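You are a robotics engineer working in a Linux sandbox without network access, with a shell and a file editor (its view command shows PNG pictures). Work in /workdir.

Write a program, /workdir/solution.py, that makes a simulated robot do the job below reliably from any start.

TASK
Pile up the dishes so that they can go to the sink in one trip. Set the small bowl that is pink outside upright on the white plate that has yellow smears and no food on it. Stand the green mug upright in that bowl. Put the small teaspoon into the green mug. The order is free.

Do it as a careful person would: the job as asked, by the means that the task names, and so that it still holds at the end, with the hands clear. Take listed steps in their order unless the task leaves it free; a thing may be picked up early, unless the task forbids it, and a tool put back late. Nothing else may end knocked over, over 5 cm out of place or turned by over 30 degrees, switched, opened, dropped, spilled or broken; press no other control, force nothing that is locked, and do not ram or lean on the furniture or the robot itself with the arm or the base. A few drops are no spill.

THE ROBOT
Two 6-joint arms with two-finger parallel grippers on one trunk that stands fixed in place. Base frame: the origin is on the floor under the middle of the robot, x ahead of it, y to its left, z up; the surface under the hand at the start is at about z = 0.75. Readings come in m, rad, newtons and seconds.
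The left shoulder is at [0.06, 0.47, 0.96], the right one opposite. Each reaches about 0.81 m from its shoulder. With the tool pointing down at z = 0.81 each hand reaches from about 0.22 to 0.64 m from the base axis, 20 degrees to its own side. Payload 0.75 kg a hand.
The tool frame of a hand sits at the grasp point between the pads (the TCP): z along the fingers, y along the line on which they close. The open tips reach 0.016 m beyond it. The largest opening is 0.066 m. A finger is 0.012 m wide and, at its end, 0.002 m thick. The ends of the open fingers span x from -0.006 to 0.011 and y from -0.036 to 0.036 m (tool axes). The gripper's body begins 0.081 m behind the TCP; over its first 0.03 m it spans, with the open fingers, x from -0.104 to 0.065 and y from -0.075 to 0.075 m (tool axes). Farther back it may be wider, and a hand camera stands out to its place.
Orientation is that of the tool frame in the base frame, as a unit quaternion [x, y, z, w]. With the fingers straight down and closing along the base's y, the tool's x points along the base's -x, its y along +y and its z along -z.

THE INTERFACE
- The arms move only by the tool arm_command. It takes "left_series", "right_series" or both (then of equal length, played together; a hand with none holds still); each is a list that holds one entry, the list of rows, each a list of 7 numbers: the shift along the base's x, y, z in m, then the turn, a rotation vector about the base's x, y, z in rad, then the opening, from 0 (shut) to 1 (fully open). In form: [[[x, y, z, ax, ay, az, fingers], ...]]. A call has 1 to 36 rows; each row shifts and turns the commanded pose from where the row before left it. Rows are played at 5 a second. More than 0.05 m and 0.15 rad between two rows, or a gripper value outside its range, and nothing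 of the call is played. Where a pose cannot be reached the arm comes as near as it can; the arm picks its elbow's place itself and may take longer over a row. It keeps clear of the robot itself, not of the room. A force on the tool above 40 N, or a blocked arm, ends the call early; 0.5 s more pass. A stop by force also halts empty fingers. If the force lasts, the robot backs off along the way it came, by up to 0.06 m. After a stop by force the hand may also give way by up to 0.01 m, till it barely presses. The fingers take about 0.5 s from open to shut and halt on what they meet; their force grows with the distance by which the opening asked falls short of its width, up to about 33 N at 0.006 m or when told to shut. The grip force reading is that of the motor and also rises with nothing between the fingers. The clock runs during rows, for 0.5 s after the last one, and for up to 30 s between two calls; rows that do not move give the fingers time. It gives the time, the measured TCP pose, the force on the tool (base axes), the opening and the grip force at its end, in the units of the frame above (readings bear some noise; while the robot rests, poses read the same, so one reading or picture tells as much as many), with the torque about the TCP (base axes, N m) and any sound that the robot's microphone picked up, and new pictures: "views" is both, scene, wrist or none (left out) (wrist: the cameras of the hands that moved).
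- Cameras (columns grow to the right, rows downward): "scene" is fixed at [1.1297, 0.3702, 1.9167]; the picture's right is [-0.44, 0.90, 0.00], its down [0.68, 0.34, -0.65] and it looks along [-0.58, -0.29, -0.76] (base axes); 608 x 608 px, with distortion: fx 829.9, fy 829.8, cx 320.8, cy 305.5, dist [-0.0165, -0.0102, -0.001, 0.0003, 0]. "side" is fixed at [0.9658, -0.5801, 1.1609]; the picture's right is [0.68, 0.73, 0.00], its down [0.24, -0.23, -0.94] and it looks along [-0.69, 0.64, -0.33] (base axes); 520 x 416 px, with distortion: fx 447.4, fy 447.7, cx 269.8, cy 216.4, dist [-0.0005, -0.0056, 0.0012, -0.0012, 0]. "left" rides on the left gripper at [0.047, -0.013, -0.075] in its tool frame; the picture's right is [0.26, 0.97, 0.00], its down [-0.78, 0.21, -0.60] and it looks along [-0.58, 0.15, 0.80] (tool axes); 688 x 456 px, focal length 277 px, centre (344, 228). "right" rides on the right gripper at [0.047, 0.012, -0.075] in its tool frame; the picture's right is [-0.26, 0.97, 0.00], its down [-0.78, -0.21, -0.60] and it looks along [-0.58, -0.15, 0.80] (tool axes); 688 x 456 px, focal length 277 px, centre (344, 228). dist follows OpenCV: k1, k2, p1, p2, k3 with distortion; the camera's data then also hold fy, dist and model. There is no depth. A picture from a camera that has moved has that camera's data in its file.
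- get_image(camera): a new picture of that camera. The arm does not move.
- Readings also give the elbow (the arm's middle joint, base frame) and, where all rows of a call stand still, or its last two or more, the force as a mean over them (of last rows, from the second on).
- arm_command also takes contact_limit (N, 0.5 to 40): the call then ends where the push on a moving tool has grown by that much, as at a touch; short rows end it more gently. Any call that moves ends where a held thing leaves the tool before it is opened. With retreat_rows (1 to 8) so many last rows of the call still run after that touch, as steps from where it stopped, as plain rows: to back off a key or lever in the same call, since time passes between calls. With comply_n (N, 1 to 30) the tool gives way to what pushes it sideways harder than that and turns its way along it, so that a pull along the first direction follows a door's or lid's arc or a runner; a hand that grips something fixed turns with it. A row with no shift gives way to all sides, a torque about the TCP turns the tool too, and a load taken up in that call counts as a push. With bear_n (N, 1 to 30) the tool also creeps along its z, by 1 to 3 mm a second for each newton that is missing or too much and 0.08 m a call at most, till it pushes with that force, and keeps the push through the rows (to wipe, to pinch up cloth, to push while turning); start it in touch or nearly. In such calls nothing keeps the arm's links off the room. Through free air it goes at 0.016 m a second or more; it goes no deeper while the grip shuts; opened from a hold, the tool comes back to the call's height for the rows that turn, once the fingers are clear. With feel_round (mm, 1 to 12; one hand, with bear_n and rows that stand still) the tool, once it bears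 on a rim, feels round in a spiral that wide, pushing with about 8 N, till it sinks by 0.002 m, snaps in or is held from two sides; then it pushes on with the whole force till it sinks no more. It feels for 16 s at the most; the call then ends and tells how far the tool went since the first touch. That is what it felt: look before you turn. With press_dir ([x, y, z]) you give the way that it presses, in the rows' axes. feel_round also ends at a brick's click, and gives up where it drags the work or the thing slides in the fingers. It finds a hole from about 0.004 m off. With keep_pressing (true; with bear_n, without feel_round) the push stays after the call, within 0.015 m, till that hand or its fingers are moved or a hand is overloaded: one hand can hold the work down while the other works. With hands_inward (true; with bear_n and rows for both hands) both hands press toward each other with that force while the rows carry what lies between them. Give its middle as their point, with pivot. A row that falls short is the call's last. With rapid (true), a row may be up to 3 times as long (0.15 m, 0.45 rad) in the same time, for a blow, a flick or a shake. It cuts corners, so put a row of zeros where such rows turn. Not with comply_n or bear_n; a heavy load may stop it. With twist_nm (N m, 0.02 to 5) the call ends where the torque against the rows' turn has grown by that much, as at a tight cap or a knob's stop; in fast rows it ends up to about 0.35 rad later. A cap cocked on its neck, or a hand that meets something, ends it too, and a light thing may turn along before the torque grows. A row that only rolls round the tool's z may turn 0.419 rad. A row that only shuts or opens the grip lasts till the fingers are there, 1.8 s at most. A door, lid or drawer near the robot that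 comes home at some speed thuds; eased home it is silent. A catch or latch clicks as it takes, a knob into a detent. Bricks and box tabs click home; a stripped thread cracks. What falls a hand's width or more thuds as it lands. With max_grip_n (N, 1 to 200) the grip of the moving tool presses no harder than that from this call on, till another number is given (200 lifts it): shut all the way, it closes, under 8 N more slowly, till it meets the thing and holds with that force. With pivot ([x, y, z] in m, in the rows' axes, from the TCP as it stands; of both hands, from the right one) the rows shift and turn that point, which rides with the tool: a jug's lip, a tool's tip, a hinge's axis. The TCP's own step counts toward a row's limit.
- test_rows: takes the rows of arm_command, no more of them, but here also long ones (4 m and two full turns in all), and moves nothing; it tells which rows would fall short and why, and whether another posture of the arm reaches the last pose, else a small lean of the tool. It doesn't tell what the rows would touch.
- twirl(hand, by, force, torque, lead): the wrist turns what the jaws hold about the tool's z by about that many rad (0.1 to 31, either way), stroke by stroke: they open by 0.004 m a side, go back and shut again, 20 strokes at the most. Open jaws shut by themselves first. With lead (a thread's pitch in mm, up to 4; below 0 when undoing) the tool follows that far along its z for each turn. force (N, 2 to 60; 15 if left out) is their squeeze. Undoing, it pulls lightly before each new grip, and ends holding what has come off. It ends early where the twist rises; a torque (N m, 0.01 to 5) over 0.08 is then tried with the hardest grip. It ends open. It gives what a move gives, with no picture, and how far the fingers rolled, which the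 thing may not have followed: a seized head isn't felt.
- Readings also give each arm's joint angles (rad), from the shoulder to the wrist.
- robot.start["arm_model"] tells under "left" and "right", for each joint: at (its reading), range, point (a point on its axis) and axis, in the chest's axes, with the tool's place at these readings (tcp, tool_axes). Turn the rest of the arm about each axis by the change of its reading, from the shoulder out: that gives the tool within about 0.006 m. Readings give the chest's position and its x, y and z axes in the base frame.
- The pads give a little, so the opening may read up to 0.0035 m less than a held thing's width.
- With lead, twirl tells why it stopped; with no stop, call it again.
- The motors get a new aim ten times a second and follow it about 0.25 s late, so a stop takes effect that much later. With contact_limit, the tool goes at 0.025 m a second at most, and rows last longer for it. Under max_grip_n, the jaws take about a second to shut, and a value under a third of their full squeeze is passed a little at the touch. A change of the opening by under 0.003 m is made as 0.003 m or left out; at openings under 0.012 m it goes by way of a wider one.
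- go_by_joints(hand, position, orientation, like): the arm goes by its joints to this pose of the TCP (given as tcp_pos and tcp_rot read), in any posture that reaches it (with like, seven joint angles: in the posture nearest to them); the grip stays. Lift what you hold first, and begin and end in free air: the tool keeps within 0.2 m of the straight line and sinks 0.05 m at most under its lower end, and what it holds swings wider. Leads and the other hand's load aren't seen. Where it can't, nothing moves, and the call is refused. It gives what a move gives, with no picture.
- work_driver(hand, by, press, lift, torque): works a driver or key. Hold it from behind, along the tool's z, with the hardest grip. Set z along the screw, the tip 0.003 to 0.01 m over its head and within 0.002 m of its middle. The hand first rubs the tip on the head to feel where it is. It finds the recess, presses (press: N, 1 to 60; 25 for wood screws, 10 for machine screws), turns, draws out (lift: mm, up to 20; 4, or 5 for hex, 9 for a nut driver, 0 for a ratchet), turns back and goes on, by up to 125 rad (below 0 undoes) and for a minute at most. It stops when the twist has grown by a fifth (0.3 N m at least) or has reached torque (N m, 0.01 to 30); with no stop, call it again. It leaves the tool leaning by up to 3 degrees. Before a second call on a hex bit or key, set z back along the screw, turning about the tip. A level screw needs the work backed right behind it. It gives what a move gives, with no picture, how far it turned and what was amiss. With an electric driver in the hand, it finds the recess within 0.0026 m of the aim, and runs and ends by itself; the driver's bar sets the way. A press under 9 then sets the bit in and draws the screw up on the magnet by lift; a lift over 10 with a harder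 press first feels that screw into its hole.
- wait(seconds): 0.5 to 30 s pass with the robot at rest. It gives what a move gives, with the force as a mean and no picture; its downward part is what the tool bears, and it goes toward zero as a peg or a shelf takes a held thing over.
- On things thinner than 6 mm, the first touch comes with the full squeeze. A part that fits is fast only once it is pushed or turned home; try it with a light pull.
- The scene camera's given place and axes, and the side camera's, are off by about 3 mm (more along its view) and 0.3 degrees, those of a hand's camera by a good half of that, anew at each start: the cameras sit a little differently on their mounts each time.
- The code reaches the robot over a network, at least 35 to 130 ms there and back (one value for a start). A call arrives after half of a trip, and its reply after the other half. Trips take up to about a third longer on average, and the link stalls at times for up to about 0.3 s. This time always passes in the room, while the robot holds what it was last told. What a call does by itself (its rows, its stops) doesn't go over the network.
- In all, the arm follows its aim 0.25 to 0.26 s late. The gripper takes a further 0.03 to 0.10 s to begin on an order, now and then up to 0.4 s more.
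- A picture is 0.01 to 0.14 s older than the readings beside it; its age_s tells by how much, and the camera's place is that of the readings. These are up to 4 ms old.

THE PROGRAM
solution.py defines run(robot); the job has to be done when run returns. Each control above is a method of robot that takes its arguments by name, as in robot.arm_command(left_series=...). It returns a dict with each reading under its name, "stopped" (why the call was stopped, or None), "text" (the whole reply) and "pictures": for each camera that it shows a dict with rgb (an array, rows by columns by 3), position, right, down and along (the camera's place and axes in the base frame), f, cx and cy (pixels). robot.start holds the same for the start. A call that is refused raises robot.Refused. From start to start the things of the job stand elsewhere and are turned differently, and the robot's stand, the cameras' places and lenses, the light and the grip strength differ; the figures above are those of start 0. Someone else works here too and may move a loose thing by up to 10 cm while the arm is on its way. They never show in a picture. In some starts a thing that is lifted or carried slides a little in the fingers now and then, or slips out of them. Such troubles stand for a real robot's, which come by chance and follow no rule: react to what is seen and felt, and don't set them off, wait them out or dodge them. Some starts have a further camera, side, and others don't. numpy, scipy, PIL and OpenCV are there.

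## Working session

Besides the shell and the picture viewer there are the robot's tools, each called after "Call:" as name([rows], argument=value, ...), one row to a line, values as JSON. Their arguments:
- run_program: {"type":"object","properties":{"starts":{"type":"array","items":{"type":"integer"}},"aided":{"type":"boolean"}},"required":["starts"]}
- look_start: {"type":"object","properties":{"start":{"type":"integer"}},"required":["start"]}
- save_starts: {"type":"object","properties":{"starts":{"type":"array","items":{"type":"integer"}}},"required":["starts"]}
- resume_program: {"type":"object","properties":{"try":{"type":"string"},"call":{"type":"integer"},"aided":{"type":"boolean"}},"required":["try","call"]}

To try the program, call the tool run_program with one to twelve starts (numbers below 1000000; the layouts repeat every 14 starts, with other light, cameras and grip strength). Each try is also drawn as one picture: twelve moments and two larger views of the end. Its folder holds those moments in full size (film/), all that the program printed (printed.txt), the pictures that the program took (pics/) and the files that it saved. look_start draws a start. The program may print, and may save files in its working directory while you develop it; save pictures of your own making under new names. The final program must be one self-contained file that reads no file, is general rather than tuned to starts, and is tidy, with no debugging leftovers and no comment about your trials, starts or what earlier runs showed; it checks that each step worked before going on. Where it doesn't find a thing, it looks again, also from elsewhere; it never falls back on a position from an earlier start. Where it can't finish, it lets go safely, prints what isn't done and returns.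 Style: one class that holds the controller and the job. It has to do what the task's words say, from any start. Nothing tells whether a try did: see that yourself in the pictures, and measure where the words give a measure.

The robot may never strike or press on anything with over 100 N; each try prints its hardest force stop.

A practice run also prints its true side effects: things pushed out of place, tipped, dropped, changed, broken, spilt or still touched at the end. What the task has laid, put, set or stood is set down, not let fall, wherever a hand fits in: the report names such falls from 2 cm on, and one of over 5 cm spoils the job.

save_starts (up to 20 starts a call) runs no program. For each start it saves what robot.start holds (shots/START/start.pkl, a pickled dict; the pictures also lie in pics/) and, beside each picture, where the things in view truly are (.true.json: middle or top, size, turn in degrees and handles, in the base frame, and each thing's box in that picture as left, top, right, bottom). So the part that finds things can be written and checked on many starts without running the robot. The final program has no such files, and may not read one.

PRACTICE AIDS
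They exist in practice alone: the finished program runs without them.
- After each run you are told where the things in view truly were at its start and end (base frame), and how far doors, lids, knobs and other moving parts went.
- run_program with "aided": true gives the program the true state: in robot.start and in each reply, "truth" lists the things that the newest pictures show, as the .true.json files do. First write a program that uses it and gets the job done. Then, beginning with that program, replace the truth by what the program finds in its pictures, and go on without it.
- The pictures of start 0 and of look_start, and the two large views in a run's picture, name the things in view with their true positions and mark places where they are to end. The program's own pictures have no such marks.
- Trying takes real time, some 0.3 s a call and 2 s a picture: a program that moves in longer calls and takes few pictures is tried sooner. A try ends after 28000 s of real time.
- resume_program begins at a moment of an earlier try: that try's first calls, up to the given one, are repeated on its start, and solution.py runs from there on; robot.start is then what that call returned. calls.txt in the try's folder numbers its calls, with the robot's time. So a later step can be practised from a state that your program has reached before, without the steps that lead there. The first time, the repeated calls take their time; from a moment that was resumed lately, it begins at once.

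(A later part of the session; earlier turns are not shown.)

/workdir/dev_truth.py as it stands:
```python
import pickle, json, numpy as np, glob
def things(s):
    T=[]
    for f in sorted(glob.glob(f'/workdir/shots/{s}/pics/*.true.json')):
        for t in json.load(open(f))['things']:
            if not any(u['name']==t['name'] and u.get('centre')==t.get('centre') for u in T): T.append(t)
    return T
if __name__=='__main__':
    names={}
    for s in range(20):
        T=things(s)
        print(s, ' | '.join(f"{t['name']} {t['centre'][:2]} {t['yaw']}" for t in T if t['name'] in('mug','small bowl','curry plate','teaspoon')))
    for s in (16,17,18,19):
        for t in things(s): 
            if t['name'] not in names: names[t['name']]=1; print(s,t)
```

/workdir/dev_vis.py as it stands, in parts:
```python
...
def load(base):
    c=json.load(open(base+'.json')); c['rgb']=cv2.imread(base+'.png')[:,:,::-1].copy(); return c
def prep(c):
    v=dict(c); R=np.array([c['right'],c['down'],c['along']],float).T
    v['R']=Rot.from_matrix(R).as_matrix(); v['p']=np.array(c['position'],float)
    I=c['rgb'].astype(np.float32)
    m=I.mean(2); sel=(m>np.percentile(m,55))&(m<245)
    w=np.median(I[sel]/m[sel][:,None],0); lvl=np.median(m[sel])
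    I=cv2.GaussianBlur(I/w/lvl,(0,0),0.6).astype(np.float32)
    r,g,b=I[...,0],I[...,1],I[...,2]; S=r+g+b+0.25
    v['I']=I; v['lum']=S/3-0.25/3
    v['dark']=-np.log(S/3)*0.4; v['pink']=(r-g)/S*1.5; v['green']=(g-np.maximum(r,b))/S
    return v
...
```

```bash
cd /workdir; mkdir -p src; cat > src/a_head.py <<'EOF'
"""Pile up the dishes: the pink bowl on the smeared plate, the green mug in the
bowl, the teaspoon in the mug.

Poses are 4x4 matrices in the base frame. A thing's frame has its origin under
its middle, z up, and x toward the mug's handle or the spoon's head.
"""
from types import SimpleNamespace

import cv2
import numpy as np
from scipy.ndimage import map_coordinates
from scipy.spatial.transform import Rotation

TABLE = 0.75
HANDS = ('left', 'right')
UP = np.array([0.0, 0.0, 1.0])
WORK_AREA = ((0.14, 0.86), (-0.66, 0.56))

# The round things. Going outward over the rim, at radius `ring` and height
# `rim`, the picture turns to `colour`. `floor` is the height of the inside.
ROUND = {
    'plate': SimpleNamespace(colour='dark', ring=0.0905, rim=0.027, radius=0.0925,
                             height=0.028, floor=0.008),
    'bowl': SimpleNamespace(colour='pink', ring=0.0655, rim=0.061, radius=0.0675,
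                            height=0.062, floor=0.017),
    'mug': SimpleNamespace(colour='green', ring=0.0378, rim=0.094, radius=0.039,
                           height=0.095, floor=0.010),
}
SPOON_LENGTH = 0.14


# ------------------------------------------------------------------ geometry

def pose(position=(0.0, 0.0, 0.0), rotation=None):
    """Poses from positions and rotation matrices; both may be stacks."""
    position = np.asarray(position, float)
    rotation = np.eye(3) if rotation is None else np.asarray(rotation, float)
    out = np.zeros(np.broadcast_shapes(position.shape[:-1], rotation.shape[:-2]) + (4, 4))
    out[..., :3, :3], out[..., :3, 3], out[..., 3, 3] = rotation, position, 1.0
    return out


def turn(vector):
    """Rotation matrices from rotation vectors."""
    vector = np.asarray(vector, float)
    return Rotation.from_rotvec(vector.reshape(-1, 3)).as_matrix().reshape(vector.shape + (3,))


def about(axis, angle):
    """Rotation matrices about 'x', 'y' or 'z'."""
    return turn(np.asarray(angle, float)[..., None] * np.eye(3)['xyz'.index(axis)])


def turn_between(first, second):
    """The rotation vector, in base axes, that leads from one pose to another."""
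    return Rotation.from_matrix(second[..., :3, :3] @ np.swapaxes(first[..., :3, :3], -1, -2)).as_rotvec()


def nudged(frame, change):
    """A pose shifted by change[:3] and turned about its origin by change[3:]."""
    change = np.asarray(change, float)
    return pose(frame[..., :3, 3] + change[..., :3], turn(change[..., 3:]) @ frame[..., :3, :3])


def shifted(frame, shift):
    return pose(frame[..., :3, 3] + shift, frame[..., :3, :3])


def placed(frame, points):
    """Points of a frame (or of a stack of frames) in base coordinates."""
    return points @ np.swapaxes(frame[..., :3, :3], -1, -2) + frame[..., None, :3, 3]


def unit(vector):
    return vector / (np.linalg.norm(vector, axis=-1, keepdims=True) + 1e-12)


def heading(angle):
    angle = np.asarray(angle, float)
    return np.stack([np.cos(angle), np.sin(angle), np.zeros_like(angle)], -1)


def grid(*axes):
    """All combinations of the given values, one per row."""
    return np.stack(np.meshgrid(*axes, indexing='ij'), -1).reshape(-1, len(axes))


def circle(count):
    return np.arange(count) * 2 * np.pi / count


def tilt_of(frame):
    return np.degrees(np.arccos(np.clip(frame[2, 2], -1, 1)))


def yaw_of(frame):
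    return np.arctan2(frame[1, 0], frame[0, 0])


def apart(first, second):
    """Level distance between the origins of two poses."""
    return np.linalg.norm(first[..., :2, 3] - second[..., :2, 3], axis=-1)

EOF
cat > src/b_vision.py <<'EOF'

# -------------------------------------------------------------------- vision

def project(view, points, camera=None):
    """Pixel columns and rows of base points; far outside for points behind."""
    camera = view.camera if camera is None else camera
    local = (points - camera[..., None, :3, 3]) @ camera[..., :3, :3]
    depth = np.maximum(local[..., 2], 1e-4)
    x, y = local[..., 0] / depth, local[..., 1] / depth
    if view.dist is not None:
        k1, k2, p1, p2, k3 = view.dist
        r2 = np.minimum(x * x + y * y, 2.0)
        k = 1 + r2 * (k1 + r2 * (k2 + r2 * k3))
        x, y = (x * k + 2 * p1 * x * y + p2 * (r2 + 2 * x * x),
                y * k + p1 * (r2 + 2 * y * y) + 2 * p2 * x * y)
    return np.stack([view.fx * x + view.cx - 0.5, view.fy * y + view.cy - 0.5], -1)


def pixel_index(view, pixels):
    """Nearest rows and columns; what lies outside falls on the hidden border."""
    rows, columns = view.clear.shape
    return (np.clip(pixels[..., 1] + 0.5, 0, rows - 1).astype(np.intp),
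            np.clip(pixels[..., 0] + 0.5, 0, columns - 1).astype(np.intp))


def disc(radius):
    return cv2.getStructuringElement(cv2.MORPH_ELLIPSE, (2 * radius + 1,) * 2)


def make_view(picture, cast=None):
    """A picture with its camera, as colour maps relative to the table's own colour."""
    axes = np.array([picture['right'], picture['down'], picture['along']], float).T
    view = SimpleNamespace(
        camera=pose(picture['position'], Rotation.from_matrix(axes).as_matrix()),
        fx=picture['f'], fy=picture.get('fy', picture['f']), cx=picture['cx'], cy=picture['cy'],
        dist=picture.get('dist'), votes={})
    rgb = cv2.GaussianBlur(np.asarray(picture['rgb'], np.float32), (0, 0), 0.6)
    view.clear = np.zeros(rgb.shape[:2], bool)
    view.clear[2:-2, 2:-2] = True

    index = pixel_index(view, project(view, grid(np.arange(0.24, 0.8, 0.01), np.arange(-0.4, 0.4, 0.01), [TABLE])))
    table = rgb[index][view.clear[index]]
    if len(table) < 200:
        table = rgb.reshape(-1, 3)[::29]
    bright = table.mean(1)
    table = table[bright >= 0.55 * np.percentile(bright, 90)]
    view.cast = np.median(table / (table.mean(1, keepdims=True) + 1e-3), 0) if cast is None else cast
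    red, green, blue = cv2.split(rgb / (view.cast * max(np.median(table.mean(1)), 20.0)).astype(np.float32))

    total = red + green + blue + 0.25
    view.light = (red + green + blue) / 3
    view.maps = {'dark': -0.4 * np.log(total / 3), 'pink': 1.5 * (red - green) / total,
                 'green': (green - np.maximum(red, blue)) / total,
                 'yellow': (np.minimum(red, green) - blue) / total,
                 'teal': (np.minimum(green, blue) - red) / total}
    black = (view.light < 0.3) & (view.maps['green'] < 0.05) & (view.maps['pink'] < 0.12)
    black = cv2.morphologyEx(black.astype(np.uint8), cv2.MORPH_OPEN, disc(5))
    view.clear &= cv2.dilate(black, disc(3)) == 0
    return view


def edge_votes(view, colour, slack):
    """Per direction (16) and pixel: does the colour rise that way within `slack` pixels?"""
    if (colour, slack) not in view.votes:
        across = cv2.Sobel(view.maps[colour], cv2.CV_32F, 1, 0) / 4
        down = cv2.Sobel(view.maps[colour], cv2.CV_32F, 0, 1) / 4
        size = np.hypot(across, down) + 1e-6
        low, high = (0.03, 0.09) if colour == 'dark' else (0.012, 0.035)
        strength = np.clip((size - low) / (high - low), 0, 1) * view.clear
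        layers = []
        for angle in circle(16):
            agreement = (across * np.float32(np.cos(angle)) + down * np.float32(np.sin(angle))) / size
            layer = strength * np.clip((agreement - 0.85) / 0.1, 0, 1)
            layers.append(cv2.dilate((255 * layer).astype(np.uint8), disc(slack)))
        view.votes[colour, slack] = np.stack(layers)
    return view.votes[colour, slack]


def rim_pixels(view, name, frame, count, camera=None):
    """Where a thing's rim lies in a view, and the outward normals there."""
    shape = ROUND[name]
    pixels = project(view, placed(frame, shape.ring * heading(circle(count)) + shape.rim * UP), camera)
    along = np.roll(pixels, -1, -2) - np.roll(pixels, 1, -2)
    return pixels, unit(np.stack([-along[..., 1], along[..., 0]], -1))


def rim_support(view, name, frames, slack, camera=None, count=40):
    """The shares of a rim that show as an edge, and that are in sight at all."""
    pixels, normals = rim_pixels(view, name, frames, count, camera)
    rows, columns = pixel_index(view, pixels)
    direction = np.round(np.arctan2(normals[..., 1], normals[..., 0]) * 8 / np.pi).astype(np.intp) % 16
    in_sight = view.clear[rows, columns]
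    votes = edge_votes(view, ROUND[name].colour, slack)[direction, rows, columns]
    return (votes * in_sight).mean(-1) / 255, in_sight.mean(-1)


def rim_offsets(view, name, frame, camera, reach, count):
    """How far the real edge lies outside the drawn rim, in pixels, with weights."""
    pixels, normals = rim_pixels(view, name, frame, count, camera)
    steps = np.arange(-reach - 1, reach + 1.01, 0.25)
    line = np.clip(pixels[:, None] + steps[:, None] * normals[:, None], -9, 9999)
    profile = map_coordinates(view.maps[ROUND[name].colour], [line[..., 1], line[..., 0]], order=1)
    rise, steps = profile[:, 8:] - profile[:, :-8], steps[4:-4]
    best = (np.minimum(rise, 0.1) * np.exp(-0.5 * (steps / reach) ** 2) + 0.3 * rise).argmax(1)
    each = np.arange(count)
    usable = view.clear[pixel_index(view, line[each, best + 4])] & (best > 0) & (best < len(steps) - 1)
    return pixels, normals, steps[best], usable * np.clip((rise[each, best] - 0.015) / 0.04, 0, 1)


def fit_rims(sightings, start, information, reaches=(7, 5, 4, 3, 2, 2), count=96):
    """Robust least squares on rim edges.

    sightings(x) lists (view, name, thing's pose, camera's pose) for the unknowns
    x, which have a prior of zero with the given information matrix.
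    """
    x = np.array(start, float)
    for reach in reaches:
        seen = [rim_offsets(view, name, frame, camera, reach, count) for view, name, frame, camera in sightings(x)]
        pixels, normals, offsets, weights = (np.concatenate(part) for part in zip(*seen))
        slopes = []
        for change in 1e-5 * np.eye(len(x)):
            moved = [rim_pixels(view, name, frame, count, camera)[0] for view, name, frame, camera in sightings(x + change)]
            slopes.append(((np.concatenate(moved) - pixels) * normals).sum(1) / 1e-5)
        slopes, step = np.array(slopes).T * (weights > 0)[:, None], np.zeros(len(x))
        for spread in np.array([1.0, 0.7, 0.5, 0.4, 0.4]) * reach:
            trust = 0.25 * weights / (1 + ((offsets - slopes @ step) / spread) ** 2) ** 2
            total = slopes.T @ (slopes * trust[:, None]) + information
            step = np.linalg.solve(total, slopes.T @ (trust * offsets) - information @ x)
        x += step
    return x, np.linalg.inv(total)


def peaks(frames, scores, least, distance, most=6):
    """The best scoring poses that lie at least `distance` apart."""
    found, scores = [], scores.copy()
    while len(found) < most and scores.max() >= least:
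        best = scores.argmax()
        found.append((frames[best], scores[best]))
        scores[apart(frames, frames[best]) < distance] = -np.inf
    return found


def rim_candidates(view, name, area, heights):
    """Upright poses within an area at which a view shows this kind of rim."""
    (x0, x1), (y0, y1) = area
    distance = np.linalg.norm(view.camera[:3, 3] - ((x0 + x1) / 2, (y0 + y1) / 2, TABLE + ROUND[name].rim))
    step = 0.004
    slack = int(np.clip(np.round(0.75 * step * view.fx / distance), 2, 7))
    frames = pose(grid(np.arange(x0, x1, step), np.arange(y0, y1, step), heights))
    scores = []
    for part in np.array_split(frames, len(frames) // 8000 + 1):
        shown, in_sight = rim_support(view, name, part, slack, count=32)
        scores.append(shown - 0.3 * in_sight)
    return peaks(frames, np.concatenate(scores), 0.12, ROUND[name].radius)


def refine_level(view, name, frame):
    """An upright thing's place, refined; with the shares of its rim shown and in sight."""
    def at(x):
        return shifted(frame, (x[0], x[1], 0.0))
    x, _ = fit_rims(lambda x: [(view, name, at(x), view.camera)], np.zeros(2), np.eye(2) / 0.01 ** 2, (5, 3, 2))
    return (at(x), *rim_support(view, name, at(x), 2, count=80))


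def colour_samples(view, points, colour):
    index = pixel_index(view, project(view, points))
    return view.maps[colour][index][view.clear[index]]


def plate_marks(view, frame):
    """How yellow a plate's smears are, and what share of its well is covered by food."""
    spots = grid(*[np.arange(-0.085, 0.086, 0.003)] * 2)
    radius = np.linalg.norm(spots, axis=1)
    points = placed(frame, np.c_[spots, np.interp(radius, (0.05, 0.07), (0.008, 0.025))])
    yellow = colour_samples(view, points[radius < 0.085], 'yellow')
    brown = colour_samples(view, points[radius < 0.055], 'pink')
    if len(yellow) < 200 or len(brown) < 100:
        return 0.0, 0.0
    return np.percentile(yellow, 90) - np.percentile(yellow, 10), np.mean(brown > 0.09)

EOF
cat > dev_p1.py <<'EOF'
import sys,time,pickle
exec(open('src/a_head.py').read()+open('src/b_vision.py').read())
from dev_truth import things
np.set_printoptions(precision=3,suppress=True,linewidth=200)
NM={'curry plate':'plate','small bowl':'bowl','mug':'mug','teaspoon':'spoon'}
def truth(T):
    o={}
    for t in T:
        if t['name'] in NM:
            c=np.array(t['centre']); y=np.radians(t['yaw'])
            if t['name']=='mug':
                if abs(t['yaw']-110)<0.1 and c[1]>0.1 and c[0]>0.6: continue
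                c[:2]-=0.019*heading(y)[:2]
            c[2]=t['foot_top_z'][0]; o[NM[t['name']]]=pose(c,about('z',y))
    return o
if __name__=='__main__':
  for s in range(60):
    d=pickle.load(open(f'shots/{s}/start.pkl','rb')); T=truth(things(s)); t0=time.time()
    v=make_view(d['pictures']['scene']); out=f'{s:2d} {"S" if "side" in d["pictures"] else " "}'
    for n in ROUND:
        out+=f' |{n[0]}'
        for f,sc in rim_candidates(v,n,WORK_AREA,[TABLE]):
            f,a,b=refine_level(v,n,f)
            e=(f-T[n])[:2,3]*1000
            if a<0.4 and abs(e).max()>20: continue
            out+=(f' *({e[0]:.0f},{e[1]:.0f})' if abs(e).max()<20 else ' x')+f' {a:.2f}/{b:.2f}'
            if n=='plate': out+=' y%.3f f%.2f'%plate_marks(v,f)
    print(out)
  print(time.time()-t0)
EOF
python3 dev_p1.py
```

```text
 0 S |p *(6,6) 0.85/0.95 y0.042 f0.00 x 0.70/0.78 y0.102 f0.60 x 0.52/1.00 y0.032 f0.00 |b x 0.63/1.00 *(3,4) 0.50/1.00 |m x 0.61/1.00 *(3,4) 0.52/0.93
 1 S |p *(0,11) 0.97/1.00 y0.039 f0.00 x 0.66/0.74 y0.094 f0.55 |b x 0.57/1.00 *(-3,5) 0.49/0.95 |m x 0.62/1.00 *(-2,7) 0.59/1.00
 2 S |p *(11,5) 1.00/1.00 y0.041 f0.00 x 0.78/0.86 y0.122 f0.60 |b x 0.42/0.56 |m *(9,4) 0.43/0.82 x 0.56/1.00
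 3 S |p *(15,2) 1.00/1.00 y0.039 f0.00 x 0.46/0.46 y0.112 f0.89 |b *(13,3) 0.44/0.86 |m *(10,2) 0.68/1.00 x 0.47/0.68 x 0.41/1.00 x 0.41/1.00
 4 S |p *(-9,2) 0.95/1.00 y0.048 f0.00 |b *(-7,5) 0.52/1.00 |m *(-5,3) 0.65/1.00
 5 S |p *(-2,-3) 1.00/1.00 y0.046 f0.00 x 0.77/0.89 y0.008 f0.00 x 0.63/0.71 y0.103 f0.61 |b *(-1,-4) 0.72/1.00 x 0.57/1.00 |m x 0.73/1.00 *(-0,-4) 0.67/1.00
 6 S |p *(0,-5) 0.91/1.00 y0.038 f0.00 |b *(0,-3) 0.42/1.00 |m *(1,-4) 0.60/1.00 x 0.45/1.00
 7 S |p *(4,-4) 0.81/0.81 y0.039 f0.00 |b *(1,-3) 0.42/0.72 |m *(3,-1) 0.51/0.94 x 0.42/0.57 x 0.47/1.00
 8 S |p *(3,10) 0.92/0.93 y0.041 f0.00 x 0.88/0.99 y0.098 f0.58 |b *(1,8) 0.54/0.75 x 0.57/1.00 |m x 0.64/1.00 *(1,6) 0.64/1.00
 9 S |p *(10,-9) 0.98/1.00 y0.042 f0.00 x 0.41/0.41 y0.107 f0.78 |b *(3,-10) 0.45/1.00 |m *(5,-6) 0.50/0.88
10 S |p *(-6,-4) 1.00/1.00 y0.040 f0.00 |b *(-7,-2) 0.47/0.82 |m *(-6,-4) 0.64/0.97
11 S |p *(6,2) 0.91/0.91 y0.037 f0.00 x 0.81/0.91 y0.098 f0.60 x 0.74/0.91 y0.004 f0.00 x 0.56/0.82 y0.205 f0.13 |b *(5,0) 0.56/1.00 x 0.56/1.00 |m x 0.61/1.00 x 0.76/1.00 *(4,-1) 0.73/1.00 x 0.56/1.00
12 S |p *(-3,11) 0.79/0.79 y0.039 f0.00 |b *(-4,14) 0.47/1.00 |m *(-3,10) 0.46/0.88
13 S |p *(3,-7) 0.93/0.93 y0.039 f0.00 x 0.42/0.42 y0.109 f0.84 |b *(1,-8) 0.45/1.00 x 0.41/1.00 |m *(-1,-8) 0.54/0.96 x 0.46/1.00 x 0.41/1.00
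14 S |p *(1,-0) 0.90/1.00 y0.040 f0.00 x 0.78/0.85 y0.105 f0.61 x 0.63/1.00 y0.030 f0.00 |b x 0.65/1.00 *(-3,-2) 0.54/1.00 |m x 0.67/1.00 *(-3,-1) 0.59/0.97
15 S |p *(2,2) 0.97/1.00 y0.038 f0.00 |b *(0,2) 0.43/1.00 |m *(-2,2) 0.51/1.00 x 0.41/1.00 x 0.43/1.00
16 S |p *(10,-5) 0.91/0.91 y0.035 f0.00 |b |m *(6,-3) 0.51/0.90
17 S |p *(-7,0) 1.00/1.00 y0.036 f0.00 x 0.57/0.60 y0.102 f0.77 |b *(-12,3) 0.43/0.79 |m *(-12,2) 0.66/1.00 x 0.50/1.00 x 0.41/0.88 x 0.42/1.00
18 S |p *(2,2) 0.76/0.76 y0.042 f0.00 |b *(-4,-0) 0.57/1.00 |m *(-4,-0) 0.63/0.93
19 S |p *(-5,1) 0.94/0.94 y0.043 f0.00 |b *(-7,0) 0.49/1.00 |m *(-5,-0) 0.57/0.99
20 S |p *(-3,-3) 0.82/0.86 y0.049 f0.00 |b *(-3,-0) 0.48/1.00 |m *(-0,-2) 0.60/0.95
21 S |p *(11,-5) 0.80/0.81 y0.040 f0.00 |b *(7,-5) 0.42/0.70 |m *(7,-2) 0.56/0.97
22 S |p *(9,-6) 0.95/0.95 y0.038 f0.00 x 0.51/0.59 y0.096 f0.67 |b *(5,-7) 0.45/0.62 |m *(5,-7) 0.70/1.00 x 0.63/1.00
23 S |p *(6,-9) 0.99/1.00 y0.044 f0.00 |b *(4,-9) 0.47/1.00 |m *(3,-7) 0.61/0.93
24 S |p *(-3,-1) 0.88/0.88 y0.035 f0.00 |b *(-5,1) 0.46/0.65 |m *(-3,-1) 0.63/1.00
25 S |p *(15,1) 0.85/0.85 y0.036 f0.00 |b *(7,-2) 0.54/1.00 |m *(5,-1) 0.73/0.91
26 S |p *(-5,4) 0.83/0.84 y0.043 f0.00 |b *(-6,6) 0.46/1.00 |m *(-5,4) 0.51/0.96
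27 S |p *(3,-1) 1.00/1.00 y0.044 f0.00 |b *(1,-0) 0.47/1.00 |m *(-1,-2) 0.52/1.00 x 0.41/1.00
28 S |p *(1,2) 1.00/1.00 y0.039 f0.00 x 0.62/0.69 y0.098 f0.57 x 0.57/0.89 y0.104 f0.00 |b x 0.58/1.00 *(1,-1) 0.55/1.00 |m x 0.62/1.00 *(-1,-0) 0.64/1.00
29 S |p *(5,1) 0.88/0.89 y0.040 f0.00 |b *(1,-0) 0.53/0.94 |m *(3,-1) 0.69/0.90
30 S |p *(4,3) 1.00/1.00 y0.039 f0.00 |b *(1,5) 0.42/1.00 |m *(1,5) 0.67/1.00
31 S |p *(1,-1) 1.00/1.00 y0.040 f0.00 x 0.50/0.54 y0.104 f0.63 |b *(-2,1) 0.46/0.75 |m *(-2,0) 0.61/1.00 x 0.53/1.00
32 S |p *(-5,4) 0.79/0.79 y0.041 f0.00 x 0.67/0.86 y0.007 f0.00 |b x 0.58/1.00 *(-6,-0) 0.57/1.00 x 0.41/1.00 |m *(-6,-1) 0.69/1.00 x 0.56/0.79
33 S |p *(1,-4) 0.97/0.97 y0.043 f0.00 x 0.83/1.00 y0.023 f0.00 x 0.70/0.78 y0.102 f0.60 |b x 0.57/1.00 *(-0,-6) 0.57/1.00 |m x 0.70/1.00 *(2,-6) 0.69/1.00 x 0.49/0.54
34 S |p *(-13,5) 0.84/0.89 y0.045 f0.00 x 0.86/0.86 y0.006 f0.00 x 0.40/0.49 y0.073 f0.36 x 0.40/1.00 y0.006 f0.00 |b x 0.69/1.00 *(-10,2) 0.61/1.00 |m x 0.46/1.00 *(-12,4) 0.46/0.78 x 0.42/0.88
35 S |p *(2,-2) 0.81/0.81 y0.045 f0.00 |b *(-0,-1) 0.46/0.76 |m *(1,0) 0.64/1.00 x 0.42/1.00
36 S |p *(-0,-1) 0.97/1.00 y0.039 f0.00 x 0.85/0.95 y0.110 f0.58 |b x 0.56/1.00 *(-2,-2) 0.48/0.72 |m x 0.81/1.00 *(-2,-4) 0.61/1.00
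37 S |p *(2,2) 1.00/1.00 y0.042 f0.00 |b *(3,2) 0.51/0.96 x 0.44/0.80 |m *(3,1) 0.60/1.00
38 S |p *(5,-1) 1.00/1.00 y0.039 f0.00 |b *(2,0) 0.45/0.82 |m *(2,-2) 0.53/1.00 x 0.42/1.00
39 S |p *(8,0) 0.91/0.91 y0.039 f0.00 x 0.81/0.91 y0.097 f0.55 x 0.74/1.00 y0.034 f0.00 |b x 0.55/1.00 *(5,-1) 0.52/1.00 |m x 0.55/0.84 x 0.67/1.00 *(4,-1) 0.66/1.00 x 0.56/1.00
40 S |p *(9,16) 0.86/1.00 y0.040 f0.00 x 0.78/0.89 y0.097 f0.50 x 0.76/0.95 y0.007 f0.00 x 0.57/0.91 y0.070 f0.01 |b x 0.58/1.00 *(7,7) 0.58/1.00 |m x 0.62/1.00 *(7,11) 0.61/1.00 x 0.44/1.00 x 0.53/1.00
41 S |p *(-3,0) 1.00/1.00 y0.046 f0.00 x 0.44/0.44 y0.106 f0.86 x 0.46/1.00 y0.027 f0.03 |b *(-5,3) 0.45/1.00 |m *(-4,0) 0.47/0.90 x 0.48/1.00 x 0.43/1.00
42 S |p *(-2,3) 0.86/0.86 y0.035 f0.00 x 0.73/0.82 y0.096 f0.56 x 0.71/1.00 y0.080 f0.00 |b x 0.55/1.00 *(-3,-1) 0.54/1.00 |m x 0.66/1.00 *(-5,-0) 0.63/1.00
43 S |p *(-1,-5) 0.93/0.93 y0.042 f0.00 x 0.51/0.51 y0.102 f0.83 |b *(-3,-4) 0.44/1.00 |m *(-3,-5) 0.58/0.95 x 0.42/1.00 x 0.45/1.00
44 S |p *(2,4) 1.00/1.00 y0.038 f0.00 x 0.42/0.42 y0.103 f0.81 |b |m *(2,6) 0.57/0.97 x 0.41/1.00
45 S |p *(1,-5) 0.97/0.97 y0.039 f0.00 x 0.65/0.75 y0.095 f0.57 x 0.67/1.00 y0.123 f0.00 |b x 0.63/1.00 *(-0,-6) 0.46/0.69 |m x 0.66/1.00 *(-2,-4) 0.64/1.00
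46 S |p *(6,4) 0.82/0.82 y0.043 f0.00 |b *(4,3) 0.55/1.00 |m *(3,2) 0.59/0.88
47 S |p *(2,-7) 1.00/1.00 y0.044 f0.00 |b *(0,-6) 0.46/1.00 |m *(3,-6) 0.40/0.89
48 S |p *(4,2) 0.82/0.84 y0.047 f0.00 |b *(3,2) 0.53/1.00 |m *(4,2) 0.77/0.99
49 S |p *(-4,1) 0.80/0.80 y0.045 f0.00 |b *(-5,4) 0.44/0.75 |m *(-3,4) 0.68/1.00 x 0.42/1.00
50 S |p *(-1,4) 1.00/1.00 y0.037 f0.00 x 0.51/0.57 y0.100 f0.86 |b *(-5,9) 0.44/0.81 x 0.42/1.00 |m x 0.49/1.00 *(-2,6) 0.57/1.00 x 0.50/1.00
51 S |p *(-2,14) 0.99/1.00 y0.041 f0.00 x 0.60/0.62 y0.092 f0.54 x 0.73/1.00 y0.004 f0.00 |b x 0.55/1.00 *(-3,8) 0.54/1.00 |m x 0.61/1.00 *(-3,10) 0.55/1.00
52 S |p *(-9,1) 1.00/1.00 y0.037 f0.00 |b *(-10,1) 0.43/0.64 |m *(-9,-2) 0.59/1.00 x 0.43/1.00
53 S |p *(9,3) 0.93/0.96 y0.037 f0.00 x 0.88/0.99 y0.007 f0.00 x 0.80/0.90 y0.099 f0.56 x 0.53/0.90 y0.178 f0.09 x 0.44/1.00 y0.223 f0.60 |b x 0.56/1.00 *(7,-2) 0.52/1.00 |m x 0.68/1.00 x 0.61/1.00 *(5,-3) 0.61/1.00 x 0.54/1.00
54 S |p *(-3,1) 0.93/0.95 y0.043 f0.00 x 0.54/0.54 y0.099 f0.78 x 0.56/0.89 y0.055 f0.00 |b x 0.65/1.00 *(-3,2) 0.67/1.00 |m *(-2,0) 0.77/1.00 x 0.63/0.97
55 S |p *(3,9) 0.96/0.96 y0.041 f0.00 |b *(0,6) 0.52/1.00 |m *(-2,5) 0.65/0.89
56 S |p *(7,-1) 0.79/0.79 y0.042 f0.00 |b *(6,-1) 0.57/1.00 |m *(4,-2) 0.65/0.93
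57 S |p *(10,-4) 0.90/0.90 y0.040 f0.00 |b *(7,-6) 0.50/0.90 |m *(5,-6) 0.74/1.00
58 S |p *(4,-5) 0.93/0.93 y0.036 f0.00 x 0.76/0.84 y0.106 f0.60 |b |m *(1,-5) 0.52/0.94 x 0.49/1.00
59 S |p *(5,4) 0.98/1.00 y0.036 f0.00 x 0.81/0.93 y0.094 f0.54 x 0.64/1.00 y0.095 f0.00 |b *(4,2) 0.51/0.70 x 0.55/1.00 |m x 0.63/1.00 x 0.41/0.47 *(2,2) 0.57/1.00
0.8357470035552979
```

```bash
cd /workdir; python3 - <<'EOF'
s=open('src/a_head.py').read()
a=s.index("# The round things."); b=s.index("SPOON_LENGTH")
s=s[:a]+'''# The round things. Going outward over the rim, at radius `ring` and height
# `rim`, the picture turns to `colour`. `wall` lists heights and radii of the
# coloured outside.
ROUND = {
    'plate': SimpleNamespace(colour='dark', ring=0.0905, rim=0.027, radius=0.0925, height=0.028, wall=None),
    'bowl': SimpleNamespace(colour='pink', ring=0.0655, rim=0.061, radius=0.0675, height=0.062, wall=np.array(
        [[0.008, 0.031], [0.014, 0.040], [0.022, 0.048], [0.030, 0.055], [0.040, 0.061], [0.050, 0.065], [0.061, 0.067]])),
    'mug': SimpleNamespace(colour='green', ring=0.0378, rim=0.094, radius=0.039, height=0.095, wall=np.array(
        [[0.003, 0.039], [0.030, 0.039], [0.050, 0.039], [0.065, 0.039], [0.080, 0.039], [0.094, 0.039]])),
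}
'''+s[b:]
open('src/a_head.py','w').write(s)
s=open('src/b_vision.py').read()
a=s.index("    total = red + green + blue + 0.25"); b=s.index("def edge_votes")
s=s[:a]+'''    total = red + green + blue + 0.25
    view.light = (red + green + blue) / 3
    view.maps = {'dark': -0.4 * np.log(total / 3),
                 'pink': np.clip(np.minimum(red + blue - 2 * green, 2 * (red - green)) / total, 0, 1),
                 'green': np.clip((green - np.maximum(red, blue)) / total, 0, 1),
                 'yellow': (np.minimum(red, green) - blue) / total,
                 'brown': np.minimum(red - green, green - blue) / total,
                 'teal': (np.minimum(green, blue) - red) / total}
    view.painted = {'pink': view.maps['pink'] > 0.08, 'green': view.maps['green'] > 0.06}
    black = (view.light < 0.3) & ~view.painted['pink'] & ~view.painted['green']
    black = cv2.morphologyEx(black.astype(np.uint8), cv2.MORPH_OPEN, disc(5))
    view.clear &= cv2.dilate(black, disc(3)) == 0
    view.open_to = {'pink': view.clear & ~view.painted['green'], 'green': view.clear & ~view.painted['pink']}
    view.open_to['dark'] = view.open_to['pink'] & view.open_to['green']
    return view


'''+s[b:]
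a=s.index("def rim_pixels"); b=s.index("def peaks")
s=s[:a]+'''def rim_points(name, count):
    return ROUND[name].ring * heading(circle(count)) + ROUND[name].rim * UP


def outward(pixels):
    """Normals of a projected rim that is seen from its open side."""
    along = np.roll(pixels, -1, -2) - np.roll(pixels, 1, -2)
    return unit(np.stack([-along[..., 1], along[..., 0]], -1))


def wall_points(name, count):
    """Points on the coloured outside, and their normals."""
    height, radius = ROUND[name].wall.T
    around = heading(circle(count))[:, None]
    normals = unit(around - np.gradient(radius, height)[:, None] * UP)
    return (radius[:, None] * around + height[:, None] * UP).reshape(-1, 3), normals.reshape(-1, 3)


def evidence(view, name, frames, slack, camera=None, count=32):
    """How well a view bears out a round thing at these poses: about 0.5 and more
    where it is, 0 where it is out of sight, below 0 where it is not."""
    shape = ROUND[name]
    camera = view.camera if camera is None else camera
    open_to = view.open_to[shape.colour]
    eye = np.einsum('...ji,...j->...i', frames[..., :3, :3], camera[..., :3, 3] - frames[..., :3, 3])
    sees_inside = eye[..., 2] > shape.rim

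    pixels = project(view, placed(frames, rim_points(name, count)), camera)
    normals, index = outward(pixels), pixel_index(view, pixels)
    direction = np.round(np.arctan2(normals[..., 1], normals[..., 0]) * 8 / np.pi).astype(np.intp) % 16
    votes = edge_votes(view, shape.colour, slack)[(direction, *index)] / 255
    score = sees_inside * (open_to[index] * (votes - 0.3)).mean(-1)
    if shape.wall is None:
        return score

    painted = view.painted[shape.colour]
    index = pixel_index(view, project(view, placed(frames, rim_points(name, 12) * (0.8, 0.8, 1)), camera))
    score = score - sees_inside * painted[index].mean(-1)
    points, normals = wall_points(name, count // 2)
    facing = np.maximum((unit(eye[..., None, :] - points) * normals).sum(-1), 0)
    index = pixel_index(view, project(view, placed(frames, points), camera))
    agreed = (facing * open_to[index] * (2 * painted[index] - 1)).sum(-1)
    return score + 0.6 * agreed / (facing.sum(-1) + 0.01 * len(points))


def outline(view, name, frame, camera, count=96):
    """Points of a thing that show as edges, and the way in which its colour rises there."""
    shape = ROUND[name]
    points = rim_points(name, count)
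    normals = outward(project(view, placed(frame, points), camera))
    if (camera[:3, 3] - frame[:3, 3]) @ frame[:3, 2] < shape.rim:
        points, normals = points[:0], normals[:0]
    if shape.wall is None:
        return points, normals
    wall = wall_points(name, 60)[0]
    pixels = np.clip(project(view, placed(frame, wall), camera), -1e4, 1e4).astype(np.float32)
    hull = cv2.convexHull(pixels, returnPoints=False)[:, 0]
    points, normals = [points], [normals]
    for first, second in zip(hull, np.roll(hull, -1)):
        along = pixels[second] - pixels[first]
        if min(wall[first, 2], wall[second, 2]) < shape.wall[-1, 0]:
            pieces = int(np.linalg.norm(wall[second] - wall[first]) / 0.004) + 1
            points.append(wall[first] + (np.arange(pieces)[:, None] + 0.5) / pieces * (wall[second] - wall[first]))
            normals.append(np.tile(unit(np.array([-along[1], along[0]])), (pieces, 1)))
    return np.concatenate(points), np.concatenate(normals)


def edge_offsets(view, colour, pixels, normals, reach):
    """How far along the normals the real edges lie, in pixels, with weights."""
    steps = np.arange(-reach - 1, reach + 1.01, 0.25)
    line = np.clip(pixels[:, None] + steps[:, None] * normals[:, None], -9, 9999)
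    profile = map_coordinates(view.maps[colour], [line[..., 1], line[..., 0]], order=1)
    rise, steps = profile[:, 8:] - profile[:, :-8], steps[4:-4]
    best = (np.minimum(rise, 0.1) * np.exp(-0.5 * (steps / reach) ** 2) + rise).argmax(1)
    each = np.arange(len(pixels))
    usable = view.open_to[colour][pixel_index(view, line[each, best + 4])] & (best > 0) & (best < len(steps) - 1)
    return steps[best], usable * np.clip((rise[each, best] - 0.015) / 0.05, 0, 1)


def fit_outlines(sightings, start, information, reaches=(7, 5, 4, 3, 2, 2)):
    """Robust least squares on the things' edges; gives the unknowns and their covariance.

    sightings(x) lists (view, name, thing's pose, camera's pose) for the unknowns
    x, which have a prior of zero with the given information matrix.
    """
    x = np.array(start, float)
    for reach in reaches:
        seen = sightings(x)
        outlines = [outline(*sighting) for sighting in seen]

        def drawn(changed):
            return [project(view, placed(frame, points), camera)
                    for (view, _, frame, camera), (points, _) in zip(changed, outlines)]

        pixels = drawn(seen)
        found = [edge_offsets(view, ROUND[name].colour, at, normals, reach)
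                 for (view, name, _, _), at, (_, normals) in zip(seen, pixels, outlines)]
        offsets, weights = (np.concatenate(part) for part in zip(*found))
        pixels, normals = np.concatenate(pixels), np.concatenate([normals for _, normals in outlines])
        slopes = np.array([((np.concatenate(drawn(sightings(x + change))) - pixels) * normals).sum(1) / 1e-5
                           for change in 1e-5 * np.eye(len(x))]).T * (weights > 0)[:, None]
        step = np.zeros(len(x))
        for spread in np.array([1.0, 0.8, 0.6, 0.6, 0.6]) * reach:
            trust = 0.15 * weights / (1 + ((offsets - slopes @ step) / spread) ** 2) ** 2
            total = slopes.T @ (slopes * trust[:, None]) + information
            step = np.linalg.solve(total, slopes.T @ (trust * offsets) - information @ x)
        x += step
    return x, np.linalg.inv(total)


'''+s[b:]
a=s.index("def rim_candidates"); b=s.index("def colour_samples")
s=s[:a]+'''def best_poses(view, name, frames, step):
    """Those of the poses, about `step` apart, that a view bears out best."""
    distance = np.linalg.norm(view.camera[:3, 3] - frames[:, :3, 3].mean(0) - ROUND[name].rim * UP)
    slack = int(np.clip(np.round(0.75 * step * view.fx / distance), 2, 7))
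    scores = [evidence(view, name, part, slack) for part in np.array_split(frames, len(frames) // 4000 + 1)]
    return peaks(frames, np.concatenate(scores), 0.15, ROUND[name].radius)


def refined(view, name, frame, freedom):
    """A pose fitted to one view, within the given spreads, and its evidence."""
    change, _ = fit_outlines(lambda x: [(view, name, nudged(frame, x), view.camera)], np.zeros(6),
                             np.diag(1 / np.square(freedom)), (5, 3, 2))
    frame = nudged(frame, change)
    return frame, evidence(view, name, frame, 2, count=80)


'''+s[b:]
s=s.replace("points[radius < 0.055], 'pink')","points[radius < 0.055], 'brown')").replace("brown > 0.09","brown > 0.05")
open('src/b_vision.py','w').write(s)
s=open('dev_p1.py').read()
a=s.index("if __name__")
open('dev_p1.py','w').write(s[:a]+'''LEVEL=(0.01,0.01,1e-5,1e-5,1e-5,1e-5)
if __name__=='__main__':
  good={n:[] for n in ROUND}; bad={n:[] for n in ROUND}; rel=[]
  for s in range(60):
    d=pickle.load(open(f'shots/{s}/start.pkl','rb')); T=truth(things(s)); t0=time.time()
    v=make_view(d['pictures']['scene']); E={}
    for n in ROUND:
        fr=pose(grid(np.arange(*WORK_AREA[0],0.005),np.arange(*WORK_AREA[1],0.005),[TABLE]))
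        for f,sc in best_poses(v,n,fr,0.005):
            f,a=refined(v,n,f,LEVEL)
            e=(f-T[n])[:2,3]*1000
            r=(s,round(a,2))+(tuple(np.round(plate_marks(v,f),3)) if n=='plate' else ())
            if abs(e).max()<20: good[n].append(r); E[n]=e
            elif a>0.15: bad[n].append(r+tuple(np.round(f[:2,3],2)))
        if n not in E: print('MISS',s,n)
    if len(E)==3:
        u=unit(v.camera[:2,3]-T['plate'][:2,3]); rel.append([(E['plate']-E['mug'])@u,(E['bowl']-E['mug'])@u,np.linalg.norm(E['plate']-E['bowl'])])
  for n in ROUND:
    print(n,'good',np.percentile(np.array(good[n])[:,1:],[0,10,50,100],axis=0).T)
    print(' bad',[tuple(map(float,b)) for b in sorted(bad[n],key=lambda r:-r[1]) if n!='plate' or (b[3]<0.1 and b[2]>0.02)][:14])
  print(np.mean(rel,0),np.std(rel,0),time.time()-t0)
''')
EOF
python3 dev_p1.py
```

```text
MISS 2 bowl
MISS 58 bowl
plate good [[0.53  0.56  0.65  0.7  ]
 [0.035 0.036 0.04  0.049]
 [0.    0.    0.    0.   ]]
 bad [(33.0, 0.53, 0.023, 0.0, 0.3, -0.66), (39.0, 0.44, 0.034, 0.0, 0.31, -0.6), (42.0, 0.41, 0.08, 0.0, 0.29, -0.6), (45.0, 0.37, 0.123, 0.0, 0.3, -0.66), (14.0, 0.34, 0.03, 0.0, 0.3, -0.6), (59.0, 0.34, 0.095, 0.0, 0.3, -0.65), (28.0, 0.31, 0.104, 0.0, 0.3, -0.6), (54.0, 0.3, 0.055, 0.0, 0.29, -0.66), (40.0, 0.29, 0.069, 0.008, 0.75, -0.57), (39.0, 0.22, 0.173, 0.064, 0.76, -0.53), (0.0, 0.21, 0.031, 0.0, 0.3, -0.6), (59.0, 0.21, 0.038, 0.0, 0.75, -0.59), (33.0, 0.19, 0.086, 0.025, 0.75, -0.59)]
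bowl good [[0.35  0.614 0.735 0.84 ]]
 bad []
mug good [[0.34  0.438 0.545 0.82 ]]
 bad []
[4.801 1.75  3.386] [2.573 1.784 1.753] 0.9665753841400146
```

```bash
cd /workdir; cat > dev_p2.py <<'EOF'
from dev_p1 import *
def overlay(v,rgb,items,centre,half=70,size=400,camera=None):
    camera=v.camera if camera is None else camera
    c=project(v,np.array([centre]),camera)[0]; k=size/2/half
    M=np.array([[k,0,size/2-k*c[0]],[0,k,size/2-k*c[1]]])
    im=cv2.warpAffine(np.ascontiguousarray(rgb[:,:,::-1]),M,(size,size),flags=cv2.INTER_CUBIC)
    for n,f in items:
        for uv in project(v,placed(f,outline(v,n,f,camera,48)[0]),camera):
            u=M@np.r_[uv,1]
            if abs(u).max()<3000: cv2.circle(im,(int(round(u[0])),int(round(u[1]))),1,(255,255,0),-1)
    return im
def sheet(ims,cols,path='viz/a.png'):
    while len(ims)%cols: ims.append(np.zeros_like(ims[0]))
    cv2.imwrite(path,np.vstack([np.hstack(ims[i:i+cols]) for i in range(0,len(ims),cols)]))
if __name__=='__main__':
    ims=[]
    for s,cam,n,half in((2,'scene','bowl',60),(58,'scene','bowl',60),(4,'side','bowl',45),(0,'side','bowl',45),(4,'side','plate',60),(4,'scene','mug',70)):
        d=pickle.load(open(f'shots/{s}/start.pkl','rb')); T=truth(things(s)); v=make_view(d['pictures'][cam])
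        f,a=refined(v,n,T[n],LEVEL); print(s,n,a,(f-T[n])[:3,3]*1000,v.cast)
        ims.append(overlay(v,d['pictures'][cam]['rgb'],[(n,f)],f[:3,3]+0.5*ROUND[n].height*UP,half))
    sheet(ims,3)
EOF
python3 dev_p2.py
```

```text
2 bowl 0.08608899495292748 [ 7.097  2.464 -0.   ] [1.053 1.011 0.935]
58 bowl 0.12765001255945482 [ 0.434 -6.113 -0.   ] [0.994 1.014 0.993]
4 bowl 0.6809000334528472 [-1.858 -5.824 -0.   ] [1.03  1.018 0.95 ]
0 bowl 0.48533914646554577 [0.972 4.227 0.   ] [0.984 1.006 1.009]
4 plate 0.7000000000000001 [ 1.746 -9.738 -0.   ] [1.03  1.018 0.95 ]
4 mug 0.6288240912043968 [-6.39   3.238 -0.   ] [1.041 1.02  0.938]
```

View /workdir/viz/a.png

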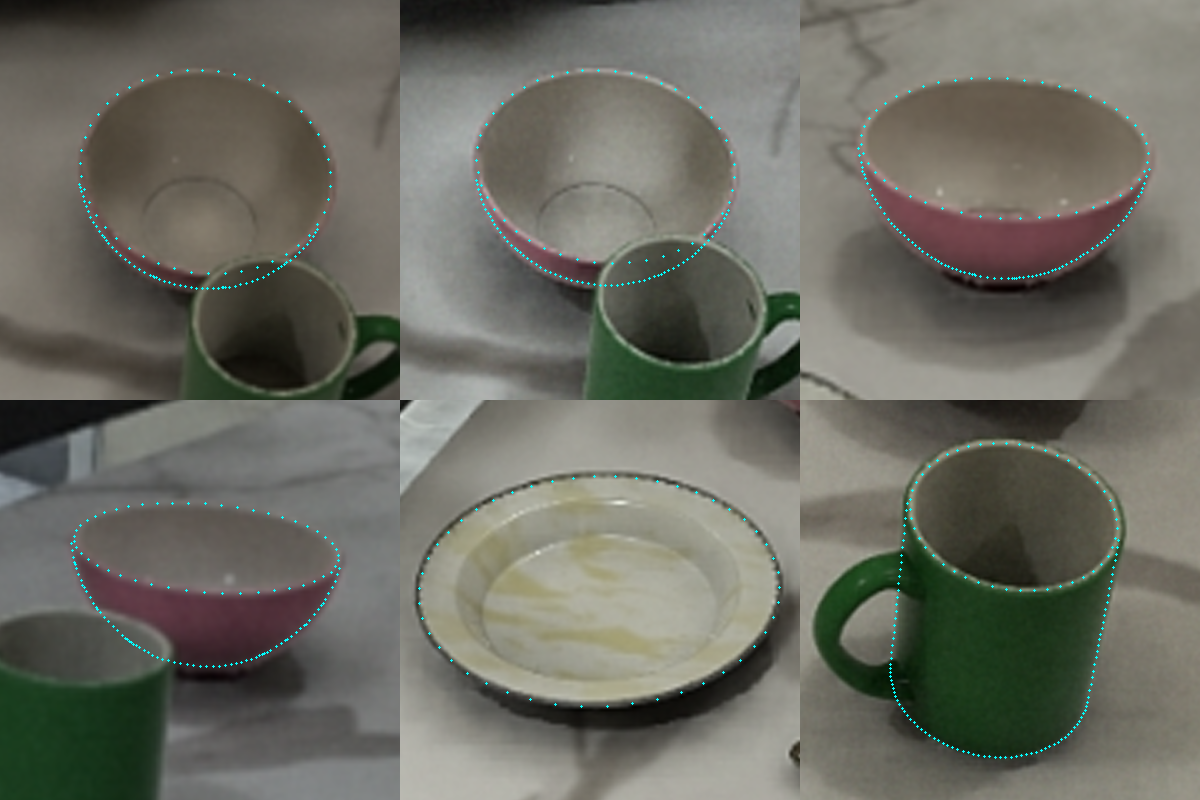

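```bash
cd /workdir; cat > dev_p3.py <<'EOF'
from dev_p2 import *
names=list(ROUND)
def cam_search(v,T,tcp):
    ch=np.c_[np.zeros((13**3,3)),np.radians(grid(*[np.arange(-6,6.1,1.0)]*3))]
    rel=np.linalg.inv(tcp)@v.camera
    cams=nudged(tcp,ch)@rel
    sc=sum(evidence(v,n,np.broadcast_to(T[n],cams.shape),4,cams) for n in names)
    return ch[sc.argmax()],rel
if __name__=='__main__':
  for cams in(('scene',),('side',),('left','right')):
    H=np.zeros((6,6));g=np.zeros(6);N=0
    for s in range(60):
        d=pickle.load(open(f'shots/{s}/start.pkl','rb')); T=truth(things(s))
        for c in cams:
            v=make_view(d['pictures'][c])
            if c in HANDS:
                base=pose(d[c+'_tcp_pos'],Rotation.from_quat(d[c+'_tcp_rot']).as_matrix()); x0,rel=cam_search(v,T,base); sg=[.004]*3+[.06]*3
            else: base=v.camera; rel=np.eye(4); x0=np.zeros(6); sg=[.004]*3+[.005]*3
            use=[n for n in names if c not in HANDS or evidence(v,n,T[n],4,nudged(base,x0)@rel)>0.15]
            if not use: continue
            def sight(x):
                return [(v,n,shifted(T[n],x[9+i]*UP)@np.diag([1+x[6+i]/ROUND[n].ring]*2+[1,1]),nudged(base,x[:6])@rel) for i,n in enumerate(names) if n in use]
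            P=np.diag(1/np.square(sg+[.003]*6))
            x,C=fit_outlines(sight,np.r_[x0,np.zeros(6)],P,(9,7,5,4,3,2,2))
            Hi=np.linalg.inv(C[6:,6:]); H+=Hi-P[6:,6:]; g+=Hi@x[6:]; N+=1
    C=np.linalg.inv(H+np.eye(6)/.003**2); print(cams,N,'d radius, d height (plate,bowl,mug) mm',C@g*1000,'sd',np.sqrt(np.diag(C))*1000)
EOF
time python3 dev_p3.py
```

```text
('scene',) 60 d radius, d height (plate,bowl,mug) mm [-0.01  -0.096 -1.401 -3.939 -1.269 -1.029] sd [0.075 0.139 0.091 0.685 0.676 0.674]
('side',) 60 d radius, d height (plate,bowl,mug) mm [-0.608 -0.016 -2.741 -4.598 -1.138 -2.424] sd [0.112 0.183 0.088 0.686 0.675 0.636]
('left', 'right') 119 d radius, d height (plate,bowl,mug) mm [ 0.051  0.115 -1.831 -1.422 -0.872 -2.312] sd [0.097 0.091 0.114 0.494 0.459 0.509]
real	0m21.956s
user	0m21.316s
sys	0m0.714s
```

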